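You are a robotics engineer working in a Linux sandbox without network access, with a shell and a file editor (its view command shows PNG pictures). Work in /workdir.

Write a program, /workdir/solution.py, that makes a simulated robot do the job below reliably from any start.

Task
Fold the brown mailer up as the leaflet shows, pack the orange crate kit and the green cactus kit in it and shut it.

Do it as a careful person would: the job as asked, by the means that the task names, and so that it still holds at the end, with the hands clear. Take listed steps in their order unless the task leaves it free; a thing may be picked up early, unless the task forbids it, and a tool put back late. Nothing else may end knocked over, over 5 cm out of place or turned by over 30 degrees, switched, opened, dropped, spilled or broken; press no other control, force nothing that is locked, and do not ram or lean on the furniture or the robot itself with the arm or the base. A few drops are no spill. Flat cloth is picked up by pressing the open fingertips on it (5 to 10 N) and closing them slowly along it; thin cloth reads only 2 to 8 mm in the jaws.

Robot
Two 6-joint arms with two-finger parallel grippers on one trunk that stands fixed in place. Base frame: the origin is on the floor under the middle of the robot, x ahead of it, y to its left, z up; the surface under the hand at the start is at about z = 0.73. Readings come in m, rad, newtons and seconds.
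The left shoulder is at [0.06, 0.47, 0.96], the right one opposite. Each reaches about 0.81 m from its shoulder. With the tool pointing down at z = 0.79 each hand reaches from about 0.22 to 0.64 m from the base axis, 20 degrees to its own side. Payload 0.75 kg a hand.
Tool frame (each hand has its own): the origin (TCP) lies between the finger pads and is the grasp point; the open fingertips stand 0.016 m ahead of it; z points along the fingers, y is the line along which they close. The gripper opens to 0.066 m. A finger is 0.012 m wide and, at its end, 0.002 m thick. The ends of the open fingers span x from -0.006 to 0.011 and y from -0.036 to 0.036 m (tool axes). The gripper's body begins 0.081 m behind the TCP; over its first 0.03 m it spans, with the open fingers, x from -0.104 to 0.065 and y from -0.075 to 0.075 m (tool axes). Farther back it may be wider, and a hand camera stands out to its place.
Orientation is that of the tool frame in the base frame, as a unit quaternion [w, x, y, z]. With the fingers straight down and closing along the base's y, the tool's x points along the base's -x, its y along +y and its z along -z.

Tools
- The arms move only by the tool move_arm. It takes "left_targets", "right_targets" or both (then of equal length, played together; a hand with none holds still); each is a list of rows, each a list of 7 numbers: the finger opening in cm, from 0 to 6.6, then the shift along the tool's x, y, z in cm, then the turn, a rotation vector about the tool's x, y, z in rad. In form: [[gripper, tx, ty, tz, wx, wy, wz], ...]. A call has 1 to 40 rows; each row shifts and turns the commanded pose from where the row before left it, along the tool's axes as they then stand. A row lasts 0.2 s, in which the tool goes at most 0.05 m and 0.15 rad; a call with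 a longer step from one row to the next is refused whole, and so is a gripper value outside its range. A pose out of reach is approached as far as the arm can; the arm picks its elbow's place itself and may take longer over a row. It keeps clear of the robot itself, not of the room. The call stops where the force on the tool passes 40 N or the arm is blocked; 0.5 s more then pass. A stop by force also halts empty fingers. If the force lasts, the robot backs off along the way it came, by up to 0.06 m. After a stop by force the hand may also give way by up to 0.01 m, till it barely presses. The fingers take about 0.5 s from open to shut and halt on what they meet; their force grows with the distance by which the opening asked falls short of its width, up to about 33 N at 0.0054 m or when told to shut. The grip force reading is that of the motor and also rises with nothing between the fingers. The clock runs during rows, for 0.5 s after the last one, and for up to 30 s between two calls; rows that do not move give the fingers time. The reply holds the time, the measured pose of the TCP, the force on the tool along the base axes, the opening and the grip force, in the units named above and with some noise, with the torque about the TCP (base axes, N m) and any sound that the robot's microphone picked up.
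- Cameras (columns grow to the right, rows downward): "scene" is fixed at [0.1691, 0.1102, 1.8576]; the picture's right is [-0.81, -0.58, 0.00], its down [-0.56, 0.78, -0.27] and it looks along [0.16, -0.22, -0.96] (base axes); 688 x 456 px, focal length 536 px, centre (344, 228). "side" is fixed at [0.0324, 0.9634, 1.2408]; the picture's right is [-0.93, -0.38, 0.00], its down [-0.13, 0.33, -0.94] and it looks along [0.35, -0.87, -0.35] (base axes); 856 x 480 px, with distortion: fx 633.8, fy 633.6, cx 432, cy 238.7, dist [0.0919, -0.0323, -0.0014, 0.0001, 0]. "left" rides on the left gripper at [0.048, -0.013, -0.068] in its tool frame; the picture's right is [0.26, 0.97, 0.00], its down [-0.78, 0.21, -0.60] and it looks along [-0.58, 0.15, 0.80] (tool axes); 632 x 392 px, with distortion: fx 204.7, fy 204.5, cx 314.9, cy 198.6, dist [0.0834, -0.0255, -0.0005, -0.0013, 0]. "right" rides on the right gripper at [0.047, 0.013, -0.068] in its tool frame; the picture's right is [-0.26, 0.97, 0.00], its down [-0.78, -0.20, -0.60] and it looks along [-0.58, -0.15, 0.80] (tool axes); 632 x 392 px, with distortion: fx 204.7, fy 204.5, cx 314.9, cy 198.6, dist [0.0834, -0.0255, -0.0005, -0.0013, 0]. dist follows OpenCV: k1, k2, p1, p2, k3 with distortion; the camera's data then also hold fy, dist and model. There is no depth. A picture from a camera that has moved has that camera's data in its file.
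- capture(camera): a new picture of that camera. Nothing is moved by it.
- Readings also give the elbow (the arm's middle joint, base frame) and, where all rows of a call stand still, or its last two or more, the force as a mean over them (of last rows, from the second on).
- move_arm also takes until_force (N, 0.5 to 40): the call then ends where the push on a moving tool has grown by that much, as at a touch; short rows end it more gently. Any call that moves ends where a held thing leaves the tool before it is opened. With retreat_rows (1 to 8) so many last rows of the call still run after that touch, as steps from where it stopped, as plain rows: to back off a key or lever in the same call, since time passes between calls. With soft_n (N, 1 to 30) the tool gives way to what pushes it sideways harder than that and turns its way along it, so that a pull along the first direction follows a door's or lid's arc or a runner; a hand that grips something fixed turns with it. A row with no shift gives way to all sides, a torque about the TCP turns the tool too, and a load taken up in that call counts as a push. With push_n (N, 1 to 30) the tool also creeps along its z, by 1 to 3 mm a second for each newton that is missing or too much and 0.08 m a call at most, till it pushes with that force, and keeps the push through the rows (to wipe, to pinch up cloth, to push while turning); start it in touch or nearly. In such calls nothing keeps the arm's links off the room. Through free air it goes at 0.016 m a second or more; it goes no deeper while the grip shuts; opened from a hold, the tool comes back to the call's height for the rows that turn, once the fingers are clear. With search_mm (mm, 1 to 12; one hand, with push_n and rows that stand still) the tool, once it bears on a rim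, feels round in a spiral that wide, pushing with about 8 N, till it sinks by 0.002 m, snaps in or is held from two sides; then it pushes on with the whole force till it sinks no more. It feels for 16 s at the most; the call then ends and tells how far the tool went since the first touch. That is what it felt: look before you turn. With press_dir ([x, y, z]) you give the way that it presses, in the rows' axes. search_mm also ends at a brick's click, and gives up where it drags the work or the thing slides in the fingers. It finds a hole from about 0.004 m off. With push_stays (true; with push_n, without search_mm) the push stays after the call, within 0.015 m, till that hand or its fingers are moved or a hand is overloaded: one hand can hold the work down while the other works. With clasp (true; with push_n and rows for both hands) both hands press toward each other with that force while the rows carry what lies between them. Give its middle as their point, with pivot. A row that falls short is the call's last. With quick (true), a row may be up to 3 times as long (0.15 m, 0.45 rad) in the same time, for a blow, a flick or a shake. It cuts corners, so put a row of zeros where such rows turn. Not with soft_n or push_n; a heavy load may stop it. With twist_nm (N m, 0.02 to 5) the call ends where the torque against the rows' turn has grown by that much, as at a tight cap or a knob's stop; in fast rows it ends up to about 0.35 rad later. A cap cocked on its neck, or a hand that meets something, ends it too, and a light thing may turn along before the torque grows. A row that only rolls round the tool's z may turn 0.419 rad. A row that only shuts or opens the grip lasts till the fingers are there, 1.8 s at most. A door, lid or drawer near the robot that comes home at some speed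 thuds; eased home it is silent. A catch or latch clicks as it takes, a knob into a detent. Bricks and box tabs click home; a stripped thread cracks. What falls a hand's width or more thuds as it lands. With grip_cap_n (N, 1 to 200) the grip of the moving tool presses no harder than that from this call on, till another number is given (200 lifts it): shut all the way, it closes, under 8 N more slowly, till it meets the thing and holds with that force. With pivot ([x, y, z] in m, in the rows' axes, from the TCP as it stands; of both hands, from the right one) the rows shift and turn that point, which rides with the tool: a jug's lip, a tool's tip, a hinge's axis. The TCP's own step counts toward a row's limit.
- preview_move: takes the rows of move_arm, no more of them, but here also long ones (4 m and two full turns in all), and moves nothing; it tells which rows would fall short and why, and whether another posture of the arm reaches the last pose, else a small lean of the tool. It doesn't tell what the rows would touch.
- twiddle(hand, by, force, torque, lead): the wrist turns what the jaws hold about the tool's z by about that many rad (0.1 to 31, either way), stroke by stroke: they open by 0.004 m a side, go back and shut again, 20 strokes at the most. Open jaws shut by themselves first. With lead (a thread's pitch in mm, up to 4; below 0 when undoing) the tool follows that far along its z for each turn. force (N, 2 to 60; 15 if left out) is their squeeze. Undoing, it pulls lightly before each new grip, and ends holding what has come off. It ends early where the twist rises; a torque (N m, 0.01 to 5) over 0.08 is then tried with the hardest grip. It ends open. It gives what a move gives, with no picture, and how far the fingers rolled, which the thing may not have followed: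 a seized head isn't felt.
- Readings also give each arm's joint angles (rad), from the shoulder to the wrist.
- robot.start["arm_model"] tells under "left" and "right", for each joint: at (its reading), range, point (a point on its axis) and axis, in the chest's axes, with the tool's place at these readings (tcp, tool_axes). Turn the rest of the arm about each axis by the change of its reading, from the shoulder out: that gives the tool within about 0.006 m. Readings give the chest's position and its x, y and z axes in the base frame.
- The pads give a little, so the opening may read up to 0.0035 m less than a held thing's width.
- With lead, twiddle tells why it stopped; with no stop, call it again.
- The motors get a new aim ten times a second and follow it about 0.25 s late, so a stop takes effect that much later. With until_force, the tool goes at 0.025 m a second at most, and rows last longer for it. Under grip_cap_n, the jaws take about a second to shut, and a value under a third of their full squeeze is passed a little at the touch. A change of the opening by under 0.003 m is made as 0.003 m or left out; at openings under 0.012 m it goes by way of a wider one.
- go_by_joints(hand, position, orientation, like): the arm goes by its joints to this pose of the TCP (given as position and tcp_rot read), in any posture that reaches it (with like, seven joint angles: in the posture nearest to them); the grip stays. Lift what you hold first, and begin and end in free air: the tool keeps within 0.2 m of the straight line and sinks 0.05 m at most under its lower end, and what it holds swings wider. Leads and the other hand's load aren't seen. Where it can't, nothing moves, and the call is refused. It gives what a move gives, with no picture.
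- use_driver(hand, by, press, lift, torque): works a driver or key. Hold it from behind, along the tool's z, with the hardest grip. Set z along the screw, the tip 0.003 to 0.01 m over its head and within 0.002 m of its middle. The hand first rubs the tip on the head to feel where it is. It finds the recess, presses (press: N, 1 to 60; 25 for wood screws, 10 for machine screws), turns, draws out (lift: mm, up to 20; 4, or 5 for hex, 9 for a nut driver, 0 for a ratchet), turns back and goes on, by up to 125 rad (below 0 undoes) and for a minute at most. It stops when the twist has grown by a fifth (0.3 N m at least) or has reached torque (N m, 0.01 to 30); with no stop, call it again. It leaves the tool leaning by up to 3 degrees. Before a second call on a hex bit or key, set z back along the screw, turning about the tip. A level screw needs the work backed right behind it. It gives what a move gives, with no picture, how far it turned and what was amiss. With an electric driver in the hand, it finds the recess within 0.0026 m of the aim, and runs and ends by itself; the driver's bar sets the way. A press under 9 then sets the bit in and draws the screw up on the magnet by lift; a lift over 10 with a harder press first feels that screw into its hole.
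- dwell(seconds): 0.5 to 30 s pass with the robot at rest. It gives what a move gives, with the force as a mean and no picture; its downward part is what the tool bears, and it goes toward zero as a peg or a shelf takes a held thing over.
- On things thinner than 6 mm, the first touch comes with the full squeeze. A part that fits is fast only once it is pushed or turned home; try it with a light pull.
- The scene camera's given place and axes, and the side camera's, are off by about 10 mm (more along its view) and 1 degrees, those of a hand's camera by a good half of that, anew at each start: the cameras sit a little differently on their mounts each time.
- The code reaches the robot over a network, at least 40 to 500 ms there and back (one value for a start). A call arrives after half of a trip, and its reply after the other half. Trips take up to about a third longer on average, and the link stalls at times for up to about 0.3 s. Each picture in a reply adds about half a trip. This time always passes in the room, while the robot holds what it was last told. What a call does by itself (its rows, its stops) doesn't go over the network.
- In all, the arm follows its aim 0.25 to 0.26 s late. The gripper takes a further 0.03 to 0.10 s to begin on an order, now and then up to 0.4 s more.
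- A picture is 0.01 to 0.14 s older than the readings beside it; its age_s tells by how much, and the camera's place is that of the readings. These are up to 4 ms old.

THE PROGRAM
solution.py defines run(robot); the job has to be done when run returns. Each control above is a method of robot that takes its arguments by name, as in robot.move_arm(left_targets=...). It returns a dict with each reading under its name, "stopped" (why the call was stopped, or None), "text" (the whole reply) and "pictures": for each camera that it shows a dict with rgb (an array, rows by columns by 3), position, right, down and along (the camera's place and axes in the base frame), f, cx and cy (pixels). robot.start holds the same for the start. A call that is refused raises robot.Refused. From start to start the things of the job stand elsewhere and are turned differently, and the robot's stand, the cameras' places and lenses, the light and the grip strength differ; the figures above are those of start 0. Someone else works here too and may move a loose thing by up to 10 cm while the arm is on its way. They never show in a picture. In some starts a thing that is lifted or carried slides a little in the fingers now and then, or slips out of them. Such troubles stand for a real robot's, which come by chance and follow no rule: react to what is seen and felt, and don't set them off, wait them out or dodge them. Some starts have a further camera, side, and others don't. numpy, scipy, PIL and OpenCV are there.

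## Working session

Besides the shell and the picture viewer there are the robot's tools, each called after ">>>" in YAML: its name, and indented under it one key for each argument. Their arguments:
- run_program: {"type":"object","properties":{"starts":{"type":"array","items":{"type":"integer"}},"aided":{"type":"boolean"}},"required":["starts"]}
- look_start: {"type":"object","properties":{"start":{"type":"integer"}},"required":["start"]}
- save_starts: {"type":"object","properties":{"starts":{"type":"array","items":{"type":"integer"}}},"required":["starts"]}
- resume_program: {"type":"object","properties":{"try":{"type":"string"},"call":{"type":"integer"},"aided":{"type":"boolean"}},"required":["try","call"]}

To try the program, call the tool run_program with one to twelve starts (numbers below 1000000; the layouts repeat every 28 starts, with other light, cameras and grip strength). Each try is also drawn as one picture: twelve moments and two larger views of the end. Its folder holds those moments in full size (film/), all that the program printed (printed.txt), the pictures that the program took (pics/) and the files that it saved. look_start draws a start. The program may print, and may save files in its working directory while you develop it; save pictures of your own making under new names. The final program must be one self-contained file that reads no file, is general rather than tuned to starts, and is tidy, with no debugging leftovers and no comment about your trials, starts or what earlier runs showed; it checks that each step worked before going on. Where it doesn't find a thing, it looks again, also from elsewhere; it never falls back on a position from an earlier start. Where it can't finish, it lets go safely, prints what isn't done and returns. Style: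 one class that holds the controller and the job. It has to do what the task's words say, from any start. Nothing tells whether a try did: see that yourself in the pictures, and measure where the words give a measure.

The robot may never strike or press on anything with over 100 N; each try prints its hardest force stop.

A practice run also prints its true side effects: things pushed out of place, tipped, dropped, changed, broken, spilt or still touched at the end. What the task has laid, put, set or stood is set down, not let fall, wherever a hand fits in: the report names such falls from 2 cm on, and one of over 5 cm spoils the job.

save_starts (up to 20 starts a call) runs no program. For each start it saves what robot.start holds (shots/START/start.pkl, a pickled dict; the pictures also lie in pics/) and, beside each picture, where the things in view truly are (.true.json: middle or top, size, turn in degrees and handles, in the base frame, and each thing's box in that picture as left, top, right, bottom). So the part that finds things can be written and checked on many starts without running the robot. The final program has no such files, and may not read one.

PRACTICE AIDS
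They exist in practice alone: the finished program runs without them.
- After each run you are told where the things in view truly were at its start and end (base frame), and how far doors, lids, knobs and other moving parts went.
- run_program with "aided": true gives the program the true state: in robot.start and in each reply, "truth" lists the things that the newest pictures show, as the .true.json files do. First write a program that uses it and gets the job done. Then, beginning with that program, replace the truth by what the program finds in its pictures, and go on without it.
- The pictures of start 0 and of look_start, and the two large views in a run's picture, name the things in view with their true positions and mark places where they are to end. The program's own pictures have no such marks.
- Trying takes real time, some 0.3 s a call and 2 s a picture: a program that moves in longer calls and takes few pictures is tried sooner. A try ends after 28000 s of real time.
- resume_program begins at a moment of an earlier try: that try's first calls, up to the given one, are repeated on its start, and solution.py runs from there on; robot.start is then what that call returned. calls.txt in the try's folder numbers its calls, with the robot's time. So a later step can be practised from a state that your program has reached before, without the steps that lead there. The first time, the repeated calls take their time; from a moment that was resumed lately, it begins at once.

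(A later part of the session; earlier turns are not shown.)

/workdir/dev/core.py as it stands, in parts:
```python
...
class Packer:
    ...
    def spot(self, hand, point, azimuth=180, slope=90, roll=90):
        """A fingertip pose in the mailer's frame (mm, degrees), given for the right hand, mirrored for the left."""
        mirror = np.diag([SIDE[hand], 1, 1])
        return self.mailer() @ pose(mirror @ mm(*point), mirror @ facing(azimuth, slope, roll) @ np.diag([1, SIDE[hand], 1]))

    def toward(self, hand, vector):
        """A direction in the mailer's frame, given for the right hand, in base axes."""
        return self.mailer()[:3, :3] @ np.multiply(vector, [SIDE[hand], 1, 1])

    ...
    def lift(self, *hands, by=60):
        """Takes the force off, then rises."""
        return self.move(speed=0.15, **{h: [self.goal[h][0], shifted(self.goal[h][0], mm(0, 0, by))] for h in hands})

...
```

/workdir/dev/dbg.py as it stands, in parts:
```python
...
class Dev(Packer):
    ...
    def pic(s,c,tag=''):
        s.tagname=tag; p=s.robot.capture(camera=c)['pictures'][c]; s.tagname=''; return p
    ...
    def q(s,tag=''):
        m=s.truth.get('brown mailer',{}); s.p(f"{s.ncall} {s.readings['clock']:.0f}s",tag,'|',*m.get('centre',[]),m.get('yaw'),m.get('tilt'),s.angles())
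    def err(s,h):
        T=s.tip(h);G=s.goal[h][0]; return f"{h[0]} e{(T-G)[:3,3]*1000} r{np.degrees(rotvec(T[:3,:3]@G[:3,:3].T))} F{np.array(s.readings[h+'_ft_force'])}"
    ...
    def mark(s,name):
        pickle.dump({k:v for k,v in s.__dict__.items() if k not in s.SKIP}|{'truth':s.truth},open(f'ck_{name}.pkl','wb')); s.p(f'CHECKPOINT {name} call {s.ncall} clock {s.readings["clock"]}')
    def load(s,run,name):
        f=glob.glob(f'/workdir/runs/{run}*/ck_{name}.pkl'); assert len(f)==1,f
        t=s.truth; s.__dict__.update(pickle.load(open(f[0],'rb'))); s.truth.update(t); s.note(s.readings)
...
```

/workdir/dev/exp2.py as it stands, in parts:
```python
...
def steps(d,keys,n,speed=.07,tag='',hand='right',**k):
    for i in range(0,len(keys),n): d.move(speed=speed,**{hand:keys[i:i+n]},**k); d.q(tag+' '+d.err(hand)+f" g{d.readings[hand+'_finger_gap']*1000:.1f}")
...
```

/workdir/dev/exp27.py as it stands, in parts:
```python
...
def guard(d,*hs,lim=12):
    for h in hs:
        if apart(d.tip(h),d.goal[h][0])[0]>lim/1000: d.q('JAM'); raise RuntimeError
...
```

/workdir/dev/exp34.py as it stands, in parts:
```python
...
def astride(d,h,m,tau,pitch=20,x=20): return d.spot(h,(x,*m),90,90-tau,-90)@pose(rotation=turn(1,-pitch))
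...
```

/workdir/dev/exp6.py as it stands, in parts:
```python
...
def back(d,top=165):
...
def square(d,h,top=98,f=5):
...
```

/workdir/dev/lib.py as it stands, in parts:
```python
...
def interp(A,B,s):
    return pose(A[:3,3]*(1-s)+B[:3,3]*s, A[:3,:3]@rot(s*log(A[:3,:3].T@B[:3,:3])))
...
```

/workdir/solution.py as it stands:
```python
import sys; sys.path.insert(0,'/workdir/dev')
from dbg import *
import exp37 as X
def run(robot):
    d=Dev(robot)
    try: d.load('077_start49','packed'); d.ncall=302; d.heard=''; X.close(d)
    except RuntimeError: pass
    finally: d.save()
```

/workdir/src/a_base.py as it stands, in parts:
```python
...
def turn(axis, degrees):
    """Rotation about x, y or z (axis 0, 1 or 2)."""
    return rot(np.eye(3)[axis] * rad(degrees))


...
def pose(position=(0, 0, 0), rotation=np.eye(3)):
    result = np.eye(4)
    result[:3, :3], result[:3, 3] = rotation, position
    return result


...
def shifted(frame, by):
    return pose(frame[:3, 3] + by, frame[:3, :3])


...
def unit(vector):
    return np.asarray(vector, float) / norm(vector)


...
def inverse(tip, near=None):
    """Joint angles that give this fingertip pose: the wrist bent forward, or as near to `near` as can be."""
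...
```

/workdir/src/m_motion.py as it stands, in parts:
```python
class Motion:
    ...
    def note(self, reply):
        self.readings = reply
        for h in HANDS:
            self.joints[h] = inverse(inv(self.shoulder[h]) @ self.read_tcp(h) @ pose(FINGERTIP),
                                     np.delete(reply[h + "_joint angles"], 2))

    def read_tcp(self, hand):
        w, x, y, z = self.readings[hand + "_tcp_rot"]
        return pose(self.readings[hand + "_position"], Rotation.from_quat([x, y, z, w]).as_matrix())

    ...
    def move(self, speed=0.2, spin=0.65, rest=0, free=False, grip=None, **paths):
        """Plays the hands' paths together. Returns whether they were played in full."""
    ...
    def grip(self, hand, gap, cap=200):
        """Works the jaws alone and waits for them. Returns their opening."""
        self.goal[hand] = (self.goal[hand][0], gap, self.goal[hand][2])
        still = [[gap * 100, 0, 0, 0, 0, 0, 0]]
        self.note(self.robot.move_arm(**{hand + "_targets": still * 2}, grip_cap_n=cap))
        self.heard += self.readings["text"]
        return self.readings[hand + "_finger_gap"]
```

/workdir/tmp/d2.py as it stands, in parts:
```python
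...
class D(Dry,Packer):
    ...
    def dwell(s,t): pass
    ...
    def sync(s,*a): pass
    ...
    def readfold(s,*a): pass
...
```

```bash
cd /workdir; cat > dev/exp38.py <<'E'
from exp37 import *
def cage(d,h):
    o=HANDS[h=='left']; d.sync(); d.readfold('back','lid','tuck'); b0=180-d.fold['back']-d.fold['lid']; H=np.array([56.5,64.5])
    def key(b,a,n,gap,tau,radial=0,along=0):
        F=H+a*dr(b)+n*dr(b-90); f=-radial*unit(F-H)+along*dr(b-90)
        return astride(d,h,F+gap/2*e2(tau),tau,25,22),gap/1000,d.toward(h,[0,*f])
    def swing(b,tau,r=100):
        n=40*np.cos(rad(90-b-tau))-1.5; return key(b,np.sqrt(r*r-n*n),n,40,tau,2.5,1.3)
    d.fly(gap=.05,**{h:[d.spot(h,(160,30,240),180,50,0),key(b0,162,38,50,-4)[0]]})
    steps(d,[key(b0,132,41,50,-4),key(b0,112,46,50,-4,1.5),key(b0,93,39,40,-4,2.5)],1,hand=h,speed=.06)
    for b,tau,r in ((80,5,100),(65,12,100),(50,20,100),(42,23,100),(35,24,100),(28,22,101),(22,20,102),(16,18,103)):
        d.fold.update(lid=90-b,tuck=116); steps(d,[swing(b,tau,r)],1,hand=h,speed=.06); guard(d,h,lim=18)
    d.mark('in'); d.pic(h); d.fold.update(lid=90,tuck=90)
    def top(b,gap,tau,F):
        return astride(d,h,H+69*dr(b)+1.5*dr(b+90)-gap/2*e2(tau),tau,25,22),gap/1000,[0,0,-F]
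    steps(d,[top(15,52,10,2),top(12,66,6,2),top(0,66,3,4),top(0,66,3,10)],1,hand=h,speed=.05,rest=1)
    d.lift(h,by=60); d.q('up'); off(d,o); d.q('shut'); d.dwell(10); d.q('later'); d.pic(h); d.pic('scene'); d.mark('shut')
def go(d):
    o='left'; d.sync(); d.planned[o]=d.joints[o]; R=d.spot(o,(85,-16,67),176,50,180); d.move(speed=.06,**{o:[d.goal[o][0],shifted(R,mm(0,0,15)),R,(R,.045,[0,0,-18])]}); d.q(d.err(o)); cage(d,'right')
E
dev/D exp38 "d.begin(.355,-.026,-97); d.fold=dict(X.BOX,lid=-6,tuck=70)|{'left wing':90,'right wing':90}; X.rim(d,'left')" "X.cage(d,'right')"
sed -i "s/exp37/exp38/; s/d.load(.*/d.load('079_start49','rightwinged'); d.ncall=350; d.heard=''; X.go(d)/" solution.py
```

```text
(no output)
```

>>> resume_program:
  try: "079_start49"
  call: 350
  aided: true

```text
start 49: the program ran to its end; ended at 662 s after 6 calls; force stops 0; side effects: mailer lid is still touched; mailer flap is still touched; mailer left roll is still touched; picture: runs/080_start49/film.png
truly, at the start (base frame, m): brown mailer middle [0.297, -0.045, 0.731], turned -93.0 degrees; orange crate kit middle [0.491, 0.193, 0.738], turned -96.0 degrees; brown mailer inside top [0.301, -0.046, 0.733], turned -93.0 degrees; green cactus kit middle [0.346, 0.296, 0.739], turned -103.0 degrees; pink-potted cactus middle [0.43, 0.365, 0.753], turned -81.0 degrees; blue-potted cactus middle [0.49, 0.365, 0.745], turned -63.0 degrees; yellow-potted cactus middle [0.49, 0.425, 0.747], turned -72.0 degrees; red-potted cactus middle [0.43, 0.425, 0.745], turned -90.0 degrees; white-potted cactus middle [0.55, 0.365, 0.749], turned -45.0 degrees; black-potted cactus middle [0.55, 0.425, 0.753], turned -54.0 degrees; bare slate base middle [0.487, 0.55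, 0.738], turned -90.0 degrees; brown mailer front wall middle [0.209, -0.04, 0.731], turned to 0.0 degrees (shut 90.0, open 0.0); brown mailer right outer wall middle [0.29, -0.165, 0.731], turned to -0.0 degrees (shut 90.0, open 0.0); brown mailer back wall middle [0.385, -0.051, 0.731], turned to -0.0 degrees (shut 90.0, open 0.0); brown mailer right front ear middle [0.204, -0.15, 0.731], turned to -0.0 degrees (shut 90.0, open 0.0); brown mailer right wall top middle [0.288, -0.2, 0.731], turned to 0.0 degrees (shut 90.0, open 0.0)
truly, at the end (base frame, m): brown mailer middle [0.354, -0.025, 0.731], turned -96.0 degrees; orange crate kit middle [0.364, -0.041, 0.741], turned 175.0 degrees; brown mailer inside top [0.358, -0.025, 0.733], turned -96.0 degrees; green cactus kit middle [0.361, 0.003, 0.751], turned 175.0 degrees; brown mailer left wall top middle [0.363, 0.059, 0.795], turned to 84.3 degrees (shut 90.0, open 0.0); brown mailer tuck flap middle [0.384, -0.028, 0.899], turned to 100.8 degrees (shut 90.0, open 0.0); brown mailer left outer wall middle [0.363, 0.063, 0.763], turned to 90.4 degrees (shut 90.0, open 0.0); brown mailer left inner wall middle [0.363, 0.056, 0.764], turned to 96.0 degrees (shut 90.0, open 0.0); brown mailer left front ear middle [0.332, 0.063, 0.762], turned to 90.0 degrees (shut 90.0, open 0.0); brown mailer left lid wing middle [0.396, 0.048, 0.85], turned to 89.9 degrees (shut 90.0, open 0.0); brown mailer left back ear middle [0.394, 0.056, 0.762], turned to 90.1 degrees (shut 90.0, open 0.0); brown mailer lid middle [0.411, -0.031, 0.849], turned to -0.7 degrees (shut 90.0, open 0.0); brown mailer right lid wing middle [0.379, -0.106, 0.85], turned to 88.0 degrees (shut 90.0, open 0.0); brown mailer front wall middle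 [0.298, -0.019, 0.763], turned to 89.6 degrees (shut 90.0, open 0.0); brown mailer back wall middle [0.41, -0.031, 0.763], turned to 90.1 degrees (shut 90.0, open 0.0); brown mailer right wall top middle [0.345, -0.11, 0.795], turned to 82.7 degrees (shut 90.0, open 0.0)
truly, parts that move: brown mailer front wall turns from 90 (shut) to 0 (open) degrees: 0 at the start, 0 to 89.6 on the way, 89.6 at the end; brown mailer right outer wall turns from 90 (shut) to 0 (open) degrees: -0 at the start, -0 to 90.4 on the way, 89.6 at the end; brown mailer back wall turns from 90 (shut) to 0 (open) degrees: -0 at the start, -0 to 90.4 on the way, 90.1 at the end; brown mailer right front ear turns from 90 (shut) to 0 (open) degrees: -0 at the start, -0 to -0 on the way, -0 at the end; brown mailer right wall top turns from 90 (shut) to 0 (open) degrees: 0 at the start, 0 to 82.7 on the way, 82.7 at the end; brown mailer left wall top turns from 90 (shut) to 0 (open) degrees: 80.7 at the start, 80.7 to 84.3 on the way, 84.3 at the end; brown mailer right lid wing turns from 90 (shut) to 0 (open) degrees: -4.7 at the start, -5.9 to 172 on the way, 88 at the end; brown mailer left outer wall turns from 90 (shut) to 0 (open) degrees: 89.6 at the start, 89.6 to 90.4 on the way, 90.4 at the end
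```

```bash
cd /workdir; dev/K 80 | sed -E 's/ (bw|fw)=(89|90|91)//g; s/F\[[^]]*\]//' | grep -v CHECKP
```

```text
351 655s l e[3.8 -1.4 0.1]  | 0.354 -0.025 -96.0 0 llw=90 lid=-6 rlw=88
353 659s r e[1.4 -0.2 -0.8]  g49.1 | 0.354 -0.025 -96.0 0 llw=90 lid=-6 rlw=88 tf=75
354 660s r e[2.7 -0.9 -0.6]  g49.1 | 0.354 -0.025 -96.0 0 llw=90 lid=-6 rlw=88 tf=91
355 661s r e[13.2 -1.4 13.3]  g40.5 | 0.354 -0.025 -96.0 0 llw=90 lid=-14 rlw=88 tf=105
356 662s r e[14.1 -1.7 22.4]  g40.7 | 0.354 -0.025 -96.0 0 llw=90 lid=-1 rlw=88 tf=101
356 662s JAM | 0.354 -0.025 -96.0 0 llw=90 lid=-1 rlw=88 tf=101
```

```bash
cd /workdir; ls runs/080_start49/film; cat runs/080_start49/log.txt | cut -c1-100; python3 - <<'E'
import pickle,numpy as np
log,p=pickle.load(open('/workdir/runs/080_start49/log.pkl','rb'))
for r in log[-4:]: print(r['right_position'],r['right_joint angles'],r['right_grasp_force'],r['right_moment'])
E
```

```text
00_546s.png
01_546s.png
02_574s.png
03_574s.png
04_574s.png
05_607s.png
06_607s.png
07_642s.png
08_642s.png
09_642s.png
10_662s.png
11_662s.png
351 655s l e[ 3.8 -1.4  0.1] r[-0.2 -0.9  0.3] F[-1.5  4.9 21.7] | 0.354 -0.025 0.731 -96.0 0 bw=90 
353 659s  r e[ 1.4 -0.2 -0.8] r[ 0.2 -0.3 -0.1] F[1.  0.4 3.5] g49.1 | 0.354 -0.025 0.731 -96.0 0 bw
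354 660s  r e[ 2.7 -0.9 -0.6] r[ 0.3 -0.5 -0.3] F[ 0.9 -0.3  4.1] g49.1 | 0.354 -0.025 0.731 -96.0 0
355 661s  r e[13.2 -1.4 13.3] r[ 1.8 -2.1 -1.2] F[ 4.8  1.3 14.6] g40.5 | 0.354 -0.025 0.731 -96.0 0
356 662s  r e[14.1 -1.7 22.4] r[ 2.2 -2.4 -1. ] F[ 5.5  0.3 13.1] g40.7 | 0.354 -0.025 0.731 -96.0 0
356 662s JAM | 0.354 -0.025 0.731 -96.0 0 bw=90 fw=90 lbe=90 liw=96 llw=90 low=90 lwt=84 lid=-1 riw=
[0.4111, -0.0584, 0.9442] [0.744, 0.469, 0.0, 1.361, 0.391, 1.031, -0.874] 0.0 [-0.1, 0.02, 0.0]
[0.4051, -0.0585, 0.925] [0.754, 0.471, 0.0, 1.424, 0.401, 0.965, -0.89] 0.2 [-0.09, 0.1, 0.04]
[0.415, -0.0595, 0.9196] [0.738, 0.476, 0.0, 1.445, 0.422, 0.906, -0.923] 0.3 [-0.2, -0.14, 0.01]
[0.3874, -0.0569, 0.9193] [0.834, 0.367, 0.0, 1.634, 0.279, 0.684, -0.829] 0.4 [-0.14, -0.17, 0.03]
```

View /workdir/runs/080_start49/film.png

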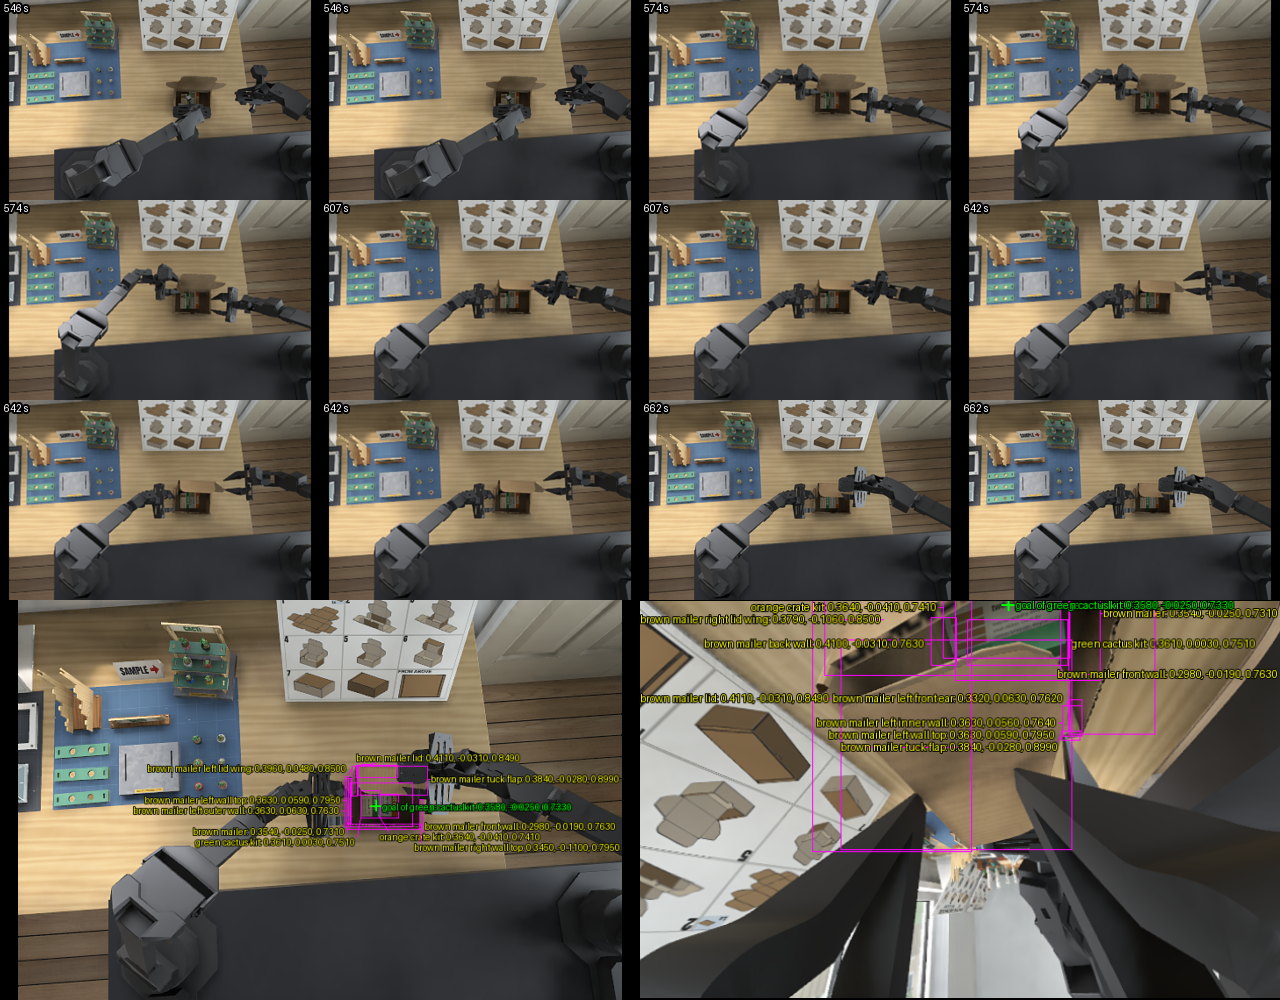

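```bash
cd /workdir; python3 - <<'E'
s=open('dev/exp38.py').read()
s=s.replace("d.fly(gap=.05,**{h:[d.spot(h,(160,30,240),180,50,0),key(b0,162,38,50,-4)[0]]})","d.fly(gap=.062,**{h:[d.spot(h,(160,30,240),180,50,0),key(b0,162,38,62,-4)[0]]})")
s=s.replace("[key(b0,132,41,50,-4),key(b0,112,46,50,-4,1.5),key(b0,93,39,40,-4,2.5)]","[key(b0,132,41,62,-4),key(b0,112,45,62,-4,1.5),key(b0,93,41,62,-4,2.5),key(b0,93,39,40,-4,2.5)]")
open('dev/exp38.py','w').write(s)
E
```

```text
(no output)
```

>>> resume_program:
  try: "079_start49"
  call: 350
  aided: true

```text
start 49: the program ran to its end; ended at 684 s after 22 calls; force stops 0; side effects: none; picture: runs/081_start49/film.png
truly, at the start (base frame, m): brown mailer middle [0.297, -0.045, 0.731], turned -93.0 degrees; orange crate kit middle [0.491, 0.193, 0.738], turned -96.0 degrees; brown mailer inside top [0.301, -0.046, 0.733], turned -93.0 degrees; green cactus kit middle [0.346, 0.296, 0.739], turned -103.0 degrees; pink-potted cactus middle [0.43, 0.365, 0.753], turned -81.0 degrees; blue-potted cactus middle [0.49, 0.365, 0.745], turned -63.0 degrees; yellow-potted cactus middle [0.49, 0.425, 0.747], turned -72.0 degrees; red-potted cactus middle [0.43, 0.425, 0.745], turned -90.0 degrees; white-potted cactus middle [0.55, 0.365, 0.749], turned -45.0 degrees; black-potted cactus middle [0.55, 0.425, 0.753], turned -54.0 degrees; bare slate base middle [0.487, 0.55, 0.738], turned -90.0 degrees; brown mailer front wall middle [0.209, -0.04, 0.731], turned to 0.0 degrees (shut 90.0, open 0.0); brown mailer right outer wall middle [0.29, -0.165, 0.731], turned to -0.0 degrees (shut 90.0, open 0.0); brown mailer back wall middle [0.385, -0.051, 0.731], turned to -0.0 degrees (shut 90.0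, open 0.0); brown mailer right front ear middle [0.204, -0.15, 0.731], turned to -0.0 degrees (shut 90.0, open 0.0); brown mailer right wall top middle [0.288, -0.2, 0.731], turned to 0.0 degrees (shut 90.0, open 0.0)
truly, at the end (base frame, m): brown mailer middle [0.354, -0.026, 0.731], turned -96.0 degrees; orange crate kit middle [0.364, -0.042, 0.741], turned 175.0 degrees; brown mailer inside top [0.358, -0.026, 0.733], turned -96.0 degrees; green cactus kit middle [0.361, 0.002, 0.751], turned 175.0 degrees; brown mailer lid middle [0.356, -0.026, 0.806], turned to 76.9 degrees (shut 90.0, open 0.0); brown mailer tuck flap middle [0.302, -0.02, 0.789], turned to 100.1 degrees (shut 90.0, open 0.0); brown mailer right wall top middle [0.345, -0.11, 0.795], turned to 82.7 degrees (shut 90.0, open 0.0); brown mailer right lid wing middle [0.342, -0.102, 0.783], turned to 88.8 degrees (shut 90.0, open 0.0); brown mailer front wall middle [0.298, -0.02, 0.763], turned to 89.6 degrees (shut 90.0, open 0.0); brown mailer left wall top middle [0.363, 0.059, 0.795], turned to 84.6 degrees (shut 90.0, open 0.0); brown mailer right front ear middle [0.314, -0.107, 0.762], turned to 89.5 degrees (shut 90.0, open 0.0); brown mailer right inner wall middle [0.346, -0.107, 0.764], turned to 96.6 degrees (shut 90.0, open 0.0); brown mailer left lid wing middle [0.359, 0.051, 0.783], turned to 90.3 degrees (shut 90.0, open 0.0); brown mailer right outer wall middle [0.345, -0.114, 0.763], turned to 89.6 degrees (shut 90.0, open 0.0); brown mailer left front ear middle [0.331, 0.062, 0.762], turned to 89.5 degrees (shut 90.0, open 0.0); brown mailer left outer wall middle [0.363, 0.062, 0.763], turned to 89.6 degrees (shut 90.0, open 0.0)
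truly, parts that move: brown mailer front wall turns from 90 (shut) to 0 (open) degrees: 0 at the start, 0 to 89.6 on the way, 89.6 at the end; brown mailer right outer wall turns from 90 (shut) to 0 (open) degrees: -0 at the start, -0 to 89.6 on the way, 89.6 at the end; brown mailer back wall turns from 90 (shut) to 0 (open) degrees: -0 at the start, -0 to 91.2 on the way, 91.2 at the end; brown mailer right front ear turns from 90 (shut) to 0 (open) degrees: -0 at the start, -0 to 89.5 on the way, 89.5 at the end; brown mailer right wall top turns from 90 (shut) to 0 (open) degrees: 0 at the start, 0 to 82.7 on the way, 82.7 at the end; brown mailer left wall top turns from 90 (shut) to 0 (open) degrees: 82.2 at the start, 82.2 to 84.6 on the way, 84.6 at the end; brown mailer left outer wall turns from 90 (shut) to 0 (open) degrees: 89.7 at the start, 89.5 to 90.4 on the way, 89.6 at the end; brown mailer left inner wall turns from 90 (shut) to 0 (open) degrees: 97.1 at the start, 94.8 to 97.1 on the way, 94.8 at the end
```

```bash
cd /workdir; dev/K 81 | sed -E 's/ (bw|fw)=(89|90|91)//g; s/F\[[^]]*\]//' | grep -v CHECKP
```

```text
351 655s l e[3.8 -1.4 0.1]  | 0.354 -0.025 -96.0 0 llw=90 lid=-6 rlw=88
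353 659s r e[1.6 0.5 0.4]  g62.2 | 0.354 -0.025 -96.0 0 llw=90 lid=-6 rlw=88 tf=75
354 660s r e[3.2 -0.5 -0.2]  g62.2 | 0.354 -0.025 -96.0 0 llw=90 lid=-6 rlw=88 tf=91
355 661s r e[1.1 0.1 -0.6]  g62.2 | 0.354 -0.025 -96.0 0 llw=90 lid=-5 rlw=88 tf=119
356 662s r e[1.9 -0.4 -2.9]  g40.2 | 0.354 -0.025 -96.0 0 llw=90 lid=-6 rlw=88 tf=123
357 664s r e[1.8 -1.3 -0.3]  g40.7 | 0.354 -0.025 -96.0 0 llw=90 lid=7 rlw=88 tf=121
358 665s r e[6.1 -2.7 2.7]  g40.0 | 0.354 -0.025 -96.0 0 llw=90 lid=17 rlw=88 tf=124
359 666s r e[8.7 -3.1 5.1]  g40.3 | 0.354 -0.025 -96.0 0 llw=94 lid=30 rlw=88 tf=127
360 667s r e[9.1 -2.1 3.6]  g40.5 | 0.354 -0.025 -96.0 0 llw=95 lid=38 rlw=88 tf=129
361 668s r e[9.3 -1.6 3.6]  g40.5 | 0.354 -0.025 -96.0 0 llw=96 lid=46 rlw=88 tf=130
362 669s r e[8.5 -0.3 4.9]  g40.5 | 0.354 -0.025 -96.0 0 llw=96 lid=53 rlw=88 tf=130
363 670s r e[9. 0.9 7.1]  g40.6 | 0.354 -0.025 -96.0 0 llw=96 lid=57 rlw=88 tf=130
364 671s r e[8.7 1.7 7.8]  g40.5 | 0.354 -0.025 -96.0 0 llw=96 lid=64 rlw=88 tf=130
366 672s r e[7.7 0.1 4.7]  g52.4 | 0.354 -0.025 -96.0 0 llw=101 lid=68 rlw=89 tf=104
367 674s r e[7.4 -0.1 4.3]  g65.9 | 0.354 -0.025 -96.0 0 llw=107 lid=72 rlw=89 tf=103
368 675s r e[6.9 -0.3 9.1]  g65.9 | 0.354 -0.025 -96.0 0 llw=124 lid=81 rlw=89 tf=97
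369 676s r e[7. -0.3 8.3]  g65.9 | 0.354 -0.025 -96.0 0 llw=128 lid=82 rlw=89 tf=97
370 678s up | 0.354 -0.025 -96.0 0 llw=104 lid=78 rlw=89 tf=100
 TEXT left hand out of reach, approached as far as the arm can: row 15 (row 15: joint 4 at its end (1 is at the shoulder); short by 0.002 m and 0.105 rad)
372 684s ABORT | 0.354 -0.026 -96.0 0 llw=90 lid=77 rlw=89 tf=100
```

```bash
cd /workdir; cat >> dev/exp38.py <<'E'
def end(d):
    h,o='right','left'; H=np.array([56.5,64.5])
    def top(b,gap,tau,F):
        return astride(d,h,H+69*dr(b)+1.5*dr(b+90)-gap/2*e2(tau),tau,25,22),gap/1000,[0,0,-F]
    steps(d,[top(15,52,10,2),top(12,66,6,2)],1,hand=h,speed=.05,rest=1)
    R=d.goal[o][0]; d.move(speed=.1,**{o:[R,shifted(R,d.toward(o,mm(40,-5,35)))]}); d.q('off')
    steps(d,[top(0,66,3,4),top(0,66,3,10)],1,hand=h,speed=.05,rest=1)
    d.lift(h,by=60); d.q('up'); d.dwell(5); d.q('later'); d.dwell(30); d.q('later'); d.pic(h); d.pic('scene'); d.mark('shut')
E
sed -i "s/d.load(.*/d.load('081_start49','in'); d.ncall=364; d.heard=''; X.end(d)/" solution.py
```

```text
(no output)
```

>>> resume_program:
  try: "081_start49"
  call: 364
  aided: true

```text
start 49: the program ran to its end; ended at 716 s after 10 calls; force stops 0; side effects: none; picture: runs/082_start49/film.png
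truly, at the start (base frame, m): brown mailer middle [0.297, -0.045, 0.731], turned -93.0 degrees; orange crate kit middle [0.491, 0.193, 0.738], turned -96.0 degrees; brown mailer inside top [0.301, -0.046, 0.733], turned -93.0 degrees; green cactus kit middle [0.346, 0.296, 0.739], turned -103.0 degrees; pink-potted cactus middle [0.43, 0.365, 0.753], turned -81.0 degrees; blue-potted cactus middle [0.49, 0.365, 0.745], turned -63.0 degrees; yellow-potted cactus middle [0.49, 0.425, 0.747], turned -72.0 degrees; red-potted cactus middle [0.43, 0.425, 0.745], turned -90.0 degrees; white-potted cactus middle [0.55, 0.365, 0.749], turned -45.0 degrees; black-potted cactus middle [0.55, 0.425, 0.753], turned -54.0 degrees; bare slate base middle [0.487, 0.55, 0.738], turned -90.0 degrees; brown mailer front wall middle [0.209, -0.04, 0.731], turned to 0.0 degrees (shut 90.0, open 0.0); brown mailer right outer wall middle [0.29, -0.165, 0.731], turned to -0.0 degrees (shut 90.0, open 0.0); brown mailer back wall middle [0.385, -0.051, 0.731], turned to -0.0 degrees (shut 90.0, open 0.0); brown mailer right front ear middle [0.204, -0.15, 0.731], turned to -0.0 degrees (shut 90.0, open 0.0); brown mailer right wall top middle [0.288, -0.2, 0.731], turned to 0.0 degrees (shut 90.0, open 0.0)
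truly, at the end (base frame, m): brown mailer middle [0.348, -0.025, 0.731], turned -97.0 degrees; orange crate kit middle [0.358, -0.04, 0.741], turned 173.0 degrees; brown mailer inside top [0.352, -0.025, 0.733], turned -97.0 degrees; green cactus kit middle [0.356, 0.004, 0.751], turned 173.0 degrees; brown mailer left wall top middle [0.359, 0.06, 0.795], turned to 84.2 degrees (shut 90.0, open 0.0); brown mailer lid middle [0.348, -0.025, 0.792], turned to 91.0 degrees (shut 90.0, open 0.0); brown mailer left outer wall middle [0.36, 0.063, 0.763], turned to 89.6 degrees (shut 90.0, open 0.0); brown mailer left lid wing middle [0.359, 0.052, 0.769], turned to 90.1 degrees (shut 90.0, open 0.0); brown mailer left inner wall middle [0.359, 0.056, 0.764], turned to 95.1 degrees (shut 90.0, open 0.0); brown mailer right wall top middle [0.337, -0.109, 0.795], turned to 82.7 degrees (shut 90.0, open 0.0); brown mailer left back ear middle [0.39, 0.056, 0.761], turned to 89.5 degrees (shut 90.0, open 0.0); brown mailer front wall middle [0.292, -0.017, 0.763], turned to 89.2 degrees (shut 90.0, open 0.0); brown mailer tuck flap middle [0.295, -0.018, 0.762], turned to 88.6 degrees (shut 90.0, open 0.0); brown mailer right lid wing middle [0.339, -0.101, 0.769], turned to 89.1 degrees (shut 90.0, open 0.0); brown mailer right front ear middle [0.305, -0.105, 0.762], turned to 89.5 degrees (shut 90.0, open 0.0); brown mailer right inner wall middle [0.338, -0.105, 0.764], turned to 96.6 degrees (shut 90.0, open 0.0)
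truly, parts that move: brown mailer front wall turns from 90 (shut) to 0 (open) degrees: 0 at the start, 0 to 89.6 on the way, 89.2 at the end; brown mailer right outer wall turns from 90 (shut) to 0 (open) degrees: -0 at the start, -0 to 89.6 on the way, 89.6 at the end; brown mailer back wall turns from 90 (shut) to 0 (open) degrees: -0 at the start, -0 to 91.2 on the way, 91.2 at the end; brown mailer right front ear turns from 90 (shut) to 0 (open) degrees: -0 at the start, -0 to 89.5 on the way, 89.5 at the end; brown mailer right wall top turns from 90 (shut) to 0 (open) degrees: 0 at the start, 0 to 82.7 on the way, 82.7 at the end; brown mailer left wall top turns from 90 (shut) to 0 (open) degrees: 82.2 at the start, 82.2 to 84.4 on the way, 84.2 at the end; brown mailer left outer wall turns from 90 (shut) to 0 (open) degrees: 89.7 at the start, 89.6 to 90.4 on the way, 89.6 at the end; brown mailer left inner wall turns from 90 (shut) to 0 (open) degrees: 97.1 at the start, 95.1 to 97.1 on the way, 95.1 at the end
```

```bash
cd /workdir; dev/K 82 | sed -E 's/ (bw|fw)=(89|90|91)//g' | grep -v CHECKP
```

```text
365 672s r e[6.6 -0.1 3.7] F[-1.6 -5.4 4.9] g52.4 | 0.354 -0.025 -96.0 0 llw=102 lid=69 rlw=89 tf=104
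366 673s r e[7.6 -0.5 4.4] F[-1.5 -5. 3.5] g65.9 | 0.354 -0.025 -96.0 0 llw=106 lid=72 rlw=89 tf=103
367 675s off | 0.354 -0.025 -96.0 0 llw=90 lid=73 rlw=89 tf=102
368 677s r e[-0.3 0.5 1.5] F[-4.2 -5. 5.6] g65.9 | 0.348 -0.025 -97.0 0 llw=90 lid=89 rlw=89 tf=90
369 678s r e[-0.9 0. -1.] F[-2. -4.2 8.6] g65.9 | 0.348 -0.025 -97.0 0 llw=90 lid=91 rlw=89 tf=89
370 679s up | 0.348 -0.025 -97.0 0 llw=90 lid=91 rlw=89 tf=89
371 685s later | 0.348 -0.025 -97.0 0 llw=90 lid=91 rlw=89 tf=89
372 716s later | 0.348 -0.025 -97.0 0 llw=90 lid=91 rlw=89 tf=89
```

```bash
cd /workdir
python3 - <<'E'
import pickle,glob
for r in ('027','045','049','050','056','058','059','060','068','077'):
    f=glob.glob(f'/workdir/runs/{r}_*/log.pkl')[0]; log,p=pickle.load(open(f,'rb'))
    for h in('left','right'):
        q=[x[h+'_joint angles'] for x in log if h+'_joint angles' in x]
        ch=[(i,q[i-1][4:],q[i][4:]) for i in range(1,len(q)) if (q[i][5]<0)!=(q[i-1][5]<0)]
        if ch or q[0][5]<0: print(r,h,'start',q[0][5],ch)
E
```

```text
(no output)
```

```bash
cd /workdir; python3 - <<'E'
import pickle,glob,numpy as np
np.set_printoptions(precision=2,suppress=True)
log,p=pickle.load(open('runs/079_start49/log.pkl','rb'))
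for i in (0,2,5,15,19,20): print(i,log[i]['left_joint angles'])
for r,n in(('027','rightears'),('045','leftears'),('049','walls'),('056','rightopened'),('059','tamped'),('077','packed'),('079','leftwinged')):
    c=pickle.load(open(glob.glob(f'runs/{r}_*/ck_{n}.pkl')[0],'rb')); print(r,c['joints']['left'],c['planned']['left'],c['trail']['left'][:,4]*1000, c['trail']['left'][:,0]*1000)
E
```

```text
0 [1.025, 0.276, 0.0, 1.976, -0.318, 0.752, -2.133]
2 [1.023, 0.271, 0.0, 1.981, -0.318, 0.75, -2.135]
5 [0.674, 0.635, 0.0, 1.333, 0.431, 1.072, -1.3]
15 [0.625, 0.723, 0.0, 1.506, 1.342, 0.946, -2.018]
19 [0.705, 0.412, 0.0, 1.963, 1.063, 0.597, 1.204]
20 [0.757, 0.532, 0.0, 1.906, 1.166, 0.545, 1.147]
027 [-0.8   0.71  1.36 -0.47  0.83 -1.8 ] [-0.79  0.71  1.36 -0.47  0.83 -1.8 ] [-2.5  -7.33] [ 2.45 -2.47]
045 [-0.4   0.67  1.88  1.78 -0.99 -1.06] [-0.4   0.68  1.87 -1.35  0.99  2.08] [ 1.   -0.33] [ 3.91 -0.66]
049 [-0.91  1.04  0.98 -0.31  0.89 -2.01] [-0.91  1.03  0.99 -0.31  0.88 -2.01] [-0.97 -2.07] [ 2.38 -5.4 ]
056 [-0.98  0.81  1.36 -2.66 -0.74 -0.99] [-0.98  0.82  1.34  0.48  0.73  2.15] [-0.97 -1.5 ] [ 2.37 -5.7 ]
059 [-0.89  0.89  0.93  0.03  1.3  -0.68] [-0.89  0.87  0.95  0.03  1.29 -0.68] [4.28 0.15] [ 1.28 -3.86]
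077 [-1.02  0.27  1.98  0.32  0.75  2.13] [-1.02  0.28  1.98  0.31  0.75  2.15] [10.29  5.44] [ 2.19 -2.75]
079 [-0.44  0.59  1.76  1.83 -1.06 -0.96] [-0.44  0.59  1.76 -1.3   1.05  2.17] [9.9  7.95] [ 1.57 -3.01]
```

```bash
cd /workdir
python3 - <<'E'
s=open('src/m_motion.py').read()
s=s.replace('''            self.joints[h] = inverse(inv(self.shoulder[h]) @ self.read_tcp(h) @ pose(FINGERTIP),
                                     np.delete(reply[h + "_joint angles"], 2))''','''            read = np.delete(reply[h + "_joint angles"], 2) * [SIDE[h], 1, 1, SIDE[h], 1, SIDE[h]]
            self.joints[h] = inverse(inv(self.shoulder[h]) @ self.read_tcp(h) @ pose(FINGERTIP), read)''')
open('src/m_motion.py','w').write(s)
E
cat > src/v_lid.py <<'E'
class Lid:
    def hold_rim(self, hand):
        """Stands two fingertips on a finished side wall."""
        rim = self.spot(hand, (86, -16, 67), 176, 50, 180)
        self.fly(gap=0.045, **{hand: [self.spot(hand, (170, -40, 140), 180, 55, 120),
                                      shifted(rim, self.toward(hand, mm(25, 0, 35)))]})
        self.move(speed=0.06, **{hand: [shifted(rim, self.toward(hand, mm(2, 0, 8))), rim, (rim, None, [0, 0, -17])]})

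    def leave_rim(self, hand):
        rim = self.goal[hand][0]
        self.move(speed=0.1, **{hand: [rim, shifted(rim, self.toward(hand, mm(45, -5, 40)))]})

    def crease(self, hand, name, point, heading, up, top):
        """Takes a flap of the lid by its faces, bends it over and follows it as it springs back."""
        start, rest = self.fold[own(hand, name)], 0.6 * (top - 15) + 4

        def at(angle, back=0):
            return self.nip(hand, name, point, heading, {name: angle}, up, back)

        self.fly(gap=0.04, **{hand: [at(start, 60), at(start)]})
        if self.pinch(hand):
            self.move(speed=0.08, **{hand: [at(a) for a in np.r_[np.linspace(start, top, 9), np.linspace(top, rest, 5)]]})
            self.fold[own(hand, name)] = rest - 4
        else:
            rest = start
        self.grip(hand, 0.03)
        self.move(speed=0.15, **{hand: at(rest, 60)})

    def fold_wing(self, hand):
        """Folds a wing so far against the lid that it comes back square."""
        wing = own(hand, "wing")

        def at(x, ahead, gap):
            return self.nip(hand, "lid", (x, 186), 208, lift=ahead - gap / 2), gap / 1000

        if self.fold[wing] < 25:
            self.fly(gap=0.04, **{hand: self.spot(hand, (190, 20, 190), 180, 60, 20)})
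            self.crease(hand, "wing", (113, 186), 245, 1, 85)
            self.look("lid", wing)
        if self.fold[wing] > 20:
            ahead = 42 * np.sin(rad(min(self.fold[wing], 75))) - 6
            keys = [(100, max(ahead, 29), 56), (78, 40, 56), (58, 38, 56), (54, 36, 40), (44, 29, 32), (42, 18, 21)]
            self.fly(gap=0.056, **{hand: [at(145, ahead, 56)[0], at(125, ahead, 56)[0]]})
            self.move(speed=0.06, rest=2, **{hand: [at(*key) for key in keys + [(42, 6, 8)]]})
            self.move(speed=0.05, **{hand: [at(*key) for key in keys[:0:-1] + [(100, 42, 56), (140, 42, 56)]]})
            self.fold[wing] = 89
        self.stand_by(hand)
        self.look("lid", wing)
        return self.fold[wing] > 84

    def bend_tuck(self, hand):
        self.fly(gap=0.04, **{hand: self.spot(hand, (190, 20, 210), 180, 45, 90)})
        self.crease(hand, "tuck", (55, 258), 190, -1, 108)
        self.stand_by(hand)
        self.look("lid", "tuck")
        return self.fold["tuck"] > 42

    def astride(self, hand, middle, lean, gap, force=(0, 0)):
        """A key frame with the jaws across the lid's hinge line; their middle and the force are given as (y, z)."""
        frame = self.spot(hand, (22, *middle), 90, 90 - lean, -90) @ pose(rotation=turn(1, -25))
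        return frame, gap / 1000, self.toward(hand, [0, *force])

    def tuck_in(self, hand):
        """Cages the lid's front corner between the fingertips and swings it down until the tuck is behind the wall."""
        start = 180 - self.fold["back"] - self.fold["lid"]

        def lean(slope):
            return np.interp(slope, [16, 35, 50, 80, 98], [18, 24, 20, 5, -4])

        def key(slope, along, ahead, gap, inward=0.0, forward=0.0):
            front = along * ray(180 - slope) + ahead * ray(270 - slope)
            force = forward * ray(270 - slope) - inward * unit(front)
            return self.astride(hand, HINGE + front + gap / 2 * ray(lean(slope)), lean(slope), gap, force)

        def caged(slope):
            ahead = 40 * np.cos(rad(90 - slope - lean(slope))) - 1.5
            radius = np.interp(slope, [14, 35], [103, 101])
            return key(slope, np.sqrt(radius ** 2 - ahead ** 2), ahead, 40, 2.5, np.interp(slope, [60, 80], [2.3, 1.3]))

        self.fly(gap=0.062, **{hand: [self.spot(hand, (160, 30, 240), 180, 50, 0), key(start, 162, 38, 62)[0]]})
        self.move(speed=0.06, **{hand: [key(start, 132, 41, 62), key(start, 112, 45, 62, 1.5),
                                        key(start, 94, 41, 62, 2.5), caged(start)]})
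        self.fold["tuck"] = 118
        for slopes in np.array_split(np.linspace(start, 14, 10)[1:], 3):
            self.move(speed=0.06, **{hand: [caged(slope) for slope in slopes]})
            self.fold["lid"] = 90 - slopes[-1]
            self.expect(self.lag(hand) < 0.02, "the lid does not swing down")
        self.move(speed=0.05, **{hand: [self.on_lid(hand, 14, 10, 52, 2), self.on_lid(hand, 12, 6, 66, 2)]})

    def on_lid(self, hand, slope, lean, gap, force):
        """A key frame with the rear fingertip on the lid."""
        rear = HINGE + 69 * ray(180 - slope) + 1.5 * ray(90 - slope)
        return self.astride(hand, rear - gap / 2 * ray(lean), lean, gap, (0, -force))

    def shut_lid(self, hand, holder):
        self.hold_rim(holder)
        self.look("lid", "tuck")
        self.tuck_in(hand)
        self.leave_rim(holder)
        self.move(speed=0.05, rest=2, **{hand: [self.on_lid(hand, 0, 3, 66, 4), self.on_lid(hand, 0, 3, 66, 10)]})
        self.lift(hand, by=80)
        self.stand_by(hand, holder)
        self.fold.update(lid=90, tuck=90)
        self.look("lid", "tuck")
        return self.fold["lid"] > 85
E
python3 - <<'E'
import json,glob,numpy as np
for n in range(28):
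    f=sorted(glob.glob(f'/workdir/shots/{n}/pics/*scene*.true.json'))[0]; T=json.load(open(f)); T=T if isinstance(T,list) else T.get('things',T)
    D={t['name']:t for t in T}
    def s(k):
        t=D.get(k); 
        return 'none' if t is None else f"({t['centre'][0]*1000:.0f},{t['centre'][1]*1000:.0f},{t['yaw']:.0f})"
    print(n,s('brown mailer'),s('orange crate kit'),s('green cactus kit'),s('mailer leaflet'))
print({k:(t.get('centre'),t.get('size')) for k,t in D.items() if 'mailer ' not in k or 'leaf' in k})
E
```

```text
0 (333,-262,-72) (326,100,3) (512,-7,-73) none
1 (398,-201,-36) (574,127,65) (332,78,34) none
2 (281,-129,-99) (437,89,-139) (575,108,-94) none
3 (319,-123,-95) (583,101,-137) (458,105,73) none
4 (300,-251,-121) (470,141,-37) (460,8,84) none
5 (316,-49,-127) (605,172,-48) (594,57,-159) none
6 (299,6,-82) (540,188,99) (645,242,-36) none
7 (302,-139,-97) (367,167,-19) (649,199,-144) none
8 (309,-123,-101) (581,101,-174) (468,193,-155) none
9 (367,-152,-125) (650,110,100) (534,92,-5) none
10 (407,25,167) (638,202,-45) (456,216,117) none
11 (493,-171,138) (341,92,165) (568,124,-72) none
12 (329,-184,-94) (557,4,-79) (549,121,-7) none
13 (377,-148,179) (529,63,-59) (393,61,162) none
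14 (399,-195,-116) (599,53,100) (348,43,-19) none
15 (391,-126,-112) (605,122,-85) (326,119,-77) none
16 (319,-103,-125) (556,156,56) (425,191,96) none
17 (368,-149,-28) (554,209,18) (392,241,-148) none
18 (334,16,-131) (552,212,114) (381,286,56) none
19 (324,-125,-107) (526,136,-80) (385,241,23) none
20 (323,-122,-87) (600,92,-51) (432,197,3) none
21 (297,-45,-93) (491,193,-96) (346,296,-103) none
22 (329,-164,-63) (497,169,-60) (367,48,153) none
23 (284,51,-89) (556,283,-110) (416,288,-147) none
24 (455,-210,-117) (634,146,-174) (446,165,46) none
25 (465,-191,-171) (478,-7,-159) (354,20,172) none
26 (280,-227,-121) (462,102,-65) (297,47,-108) none
27 (362,-246,-117) (587,-128,75) (290,63,-75) none
{'brown mailer': ([0.362, -0.246, 0.731], [0.176, 0.113, 0.003]), 'orange crate kit': ([0.587, -0.128, 0.738], [0.085, 0.05, 0.017]), 'green cactus kit': ([0.29, 0.063, 0.739], [0.075, 0.045, 0.018])}
```

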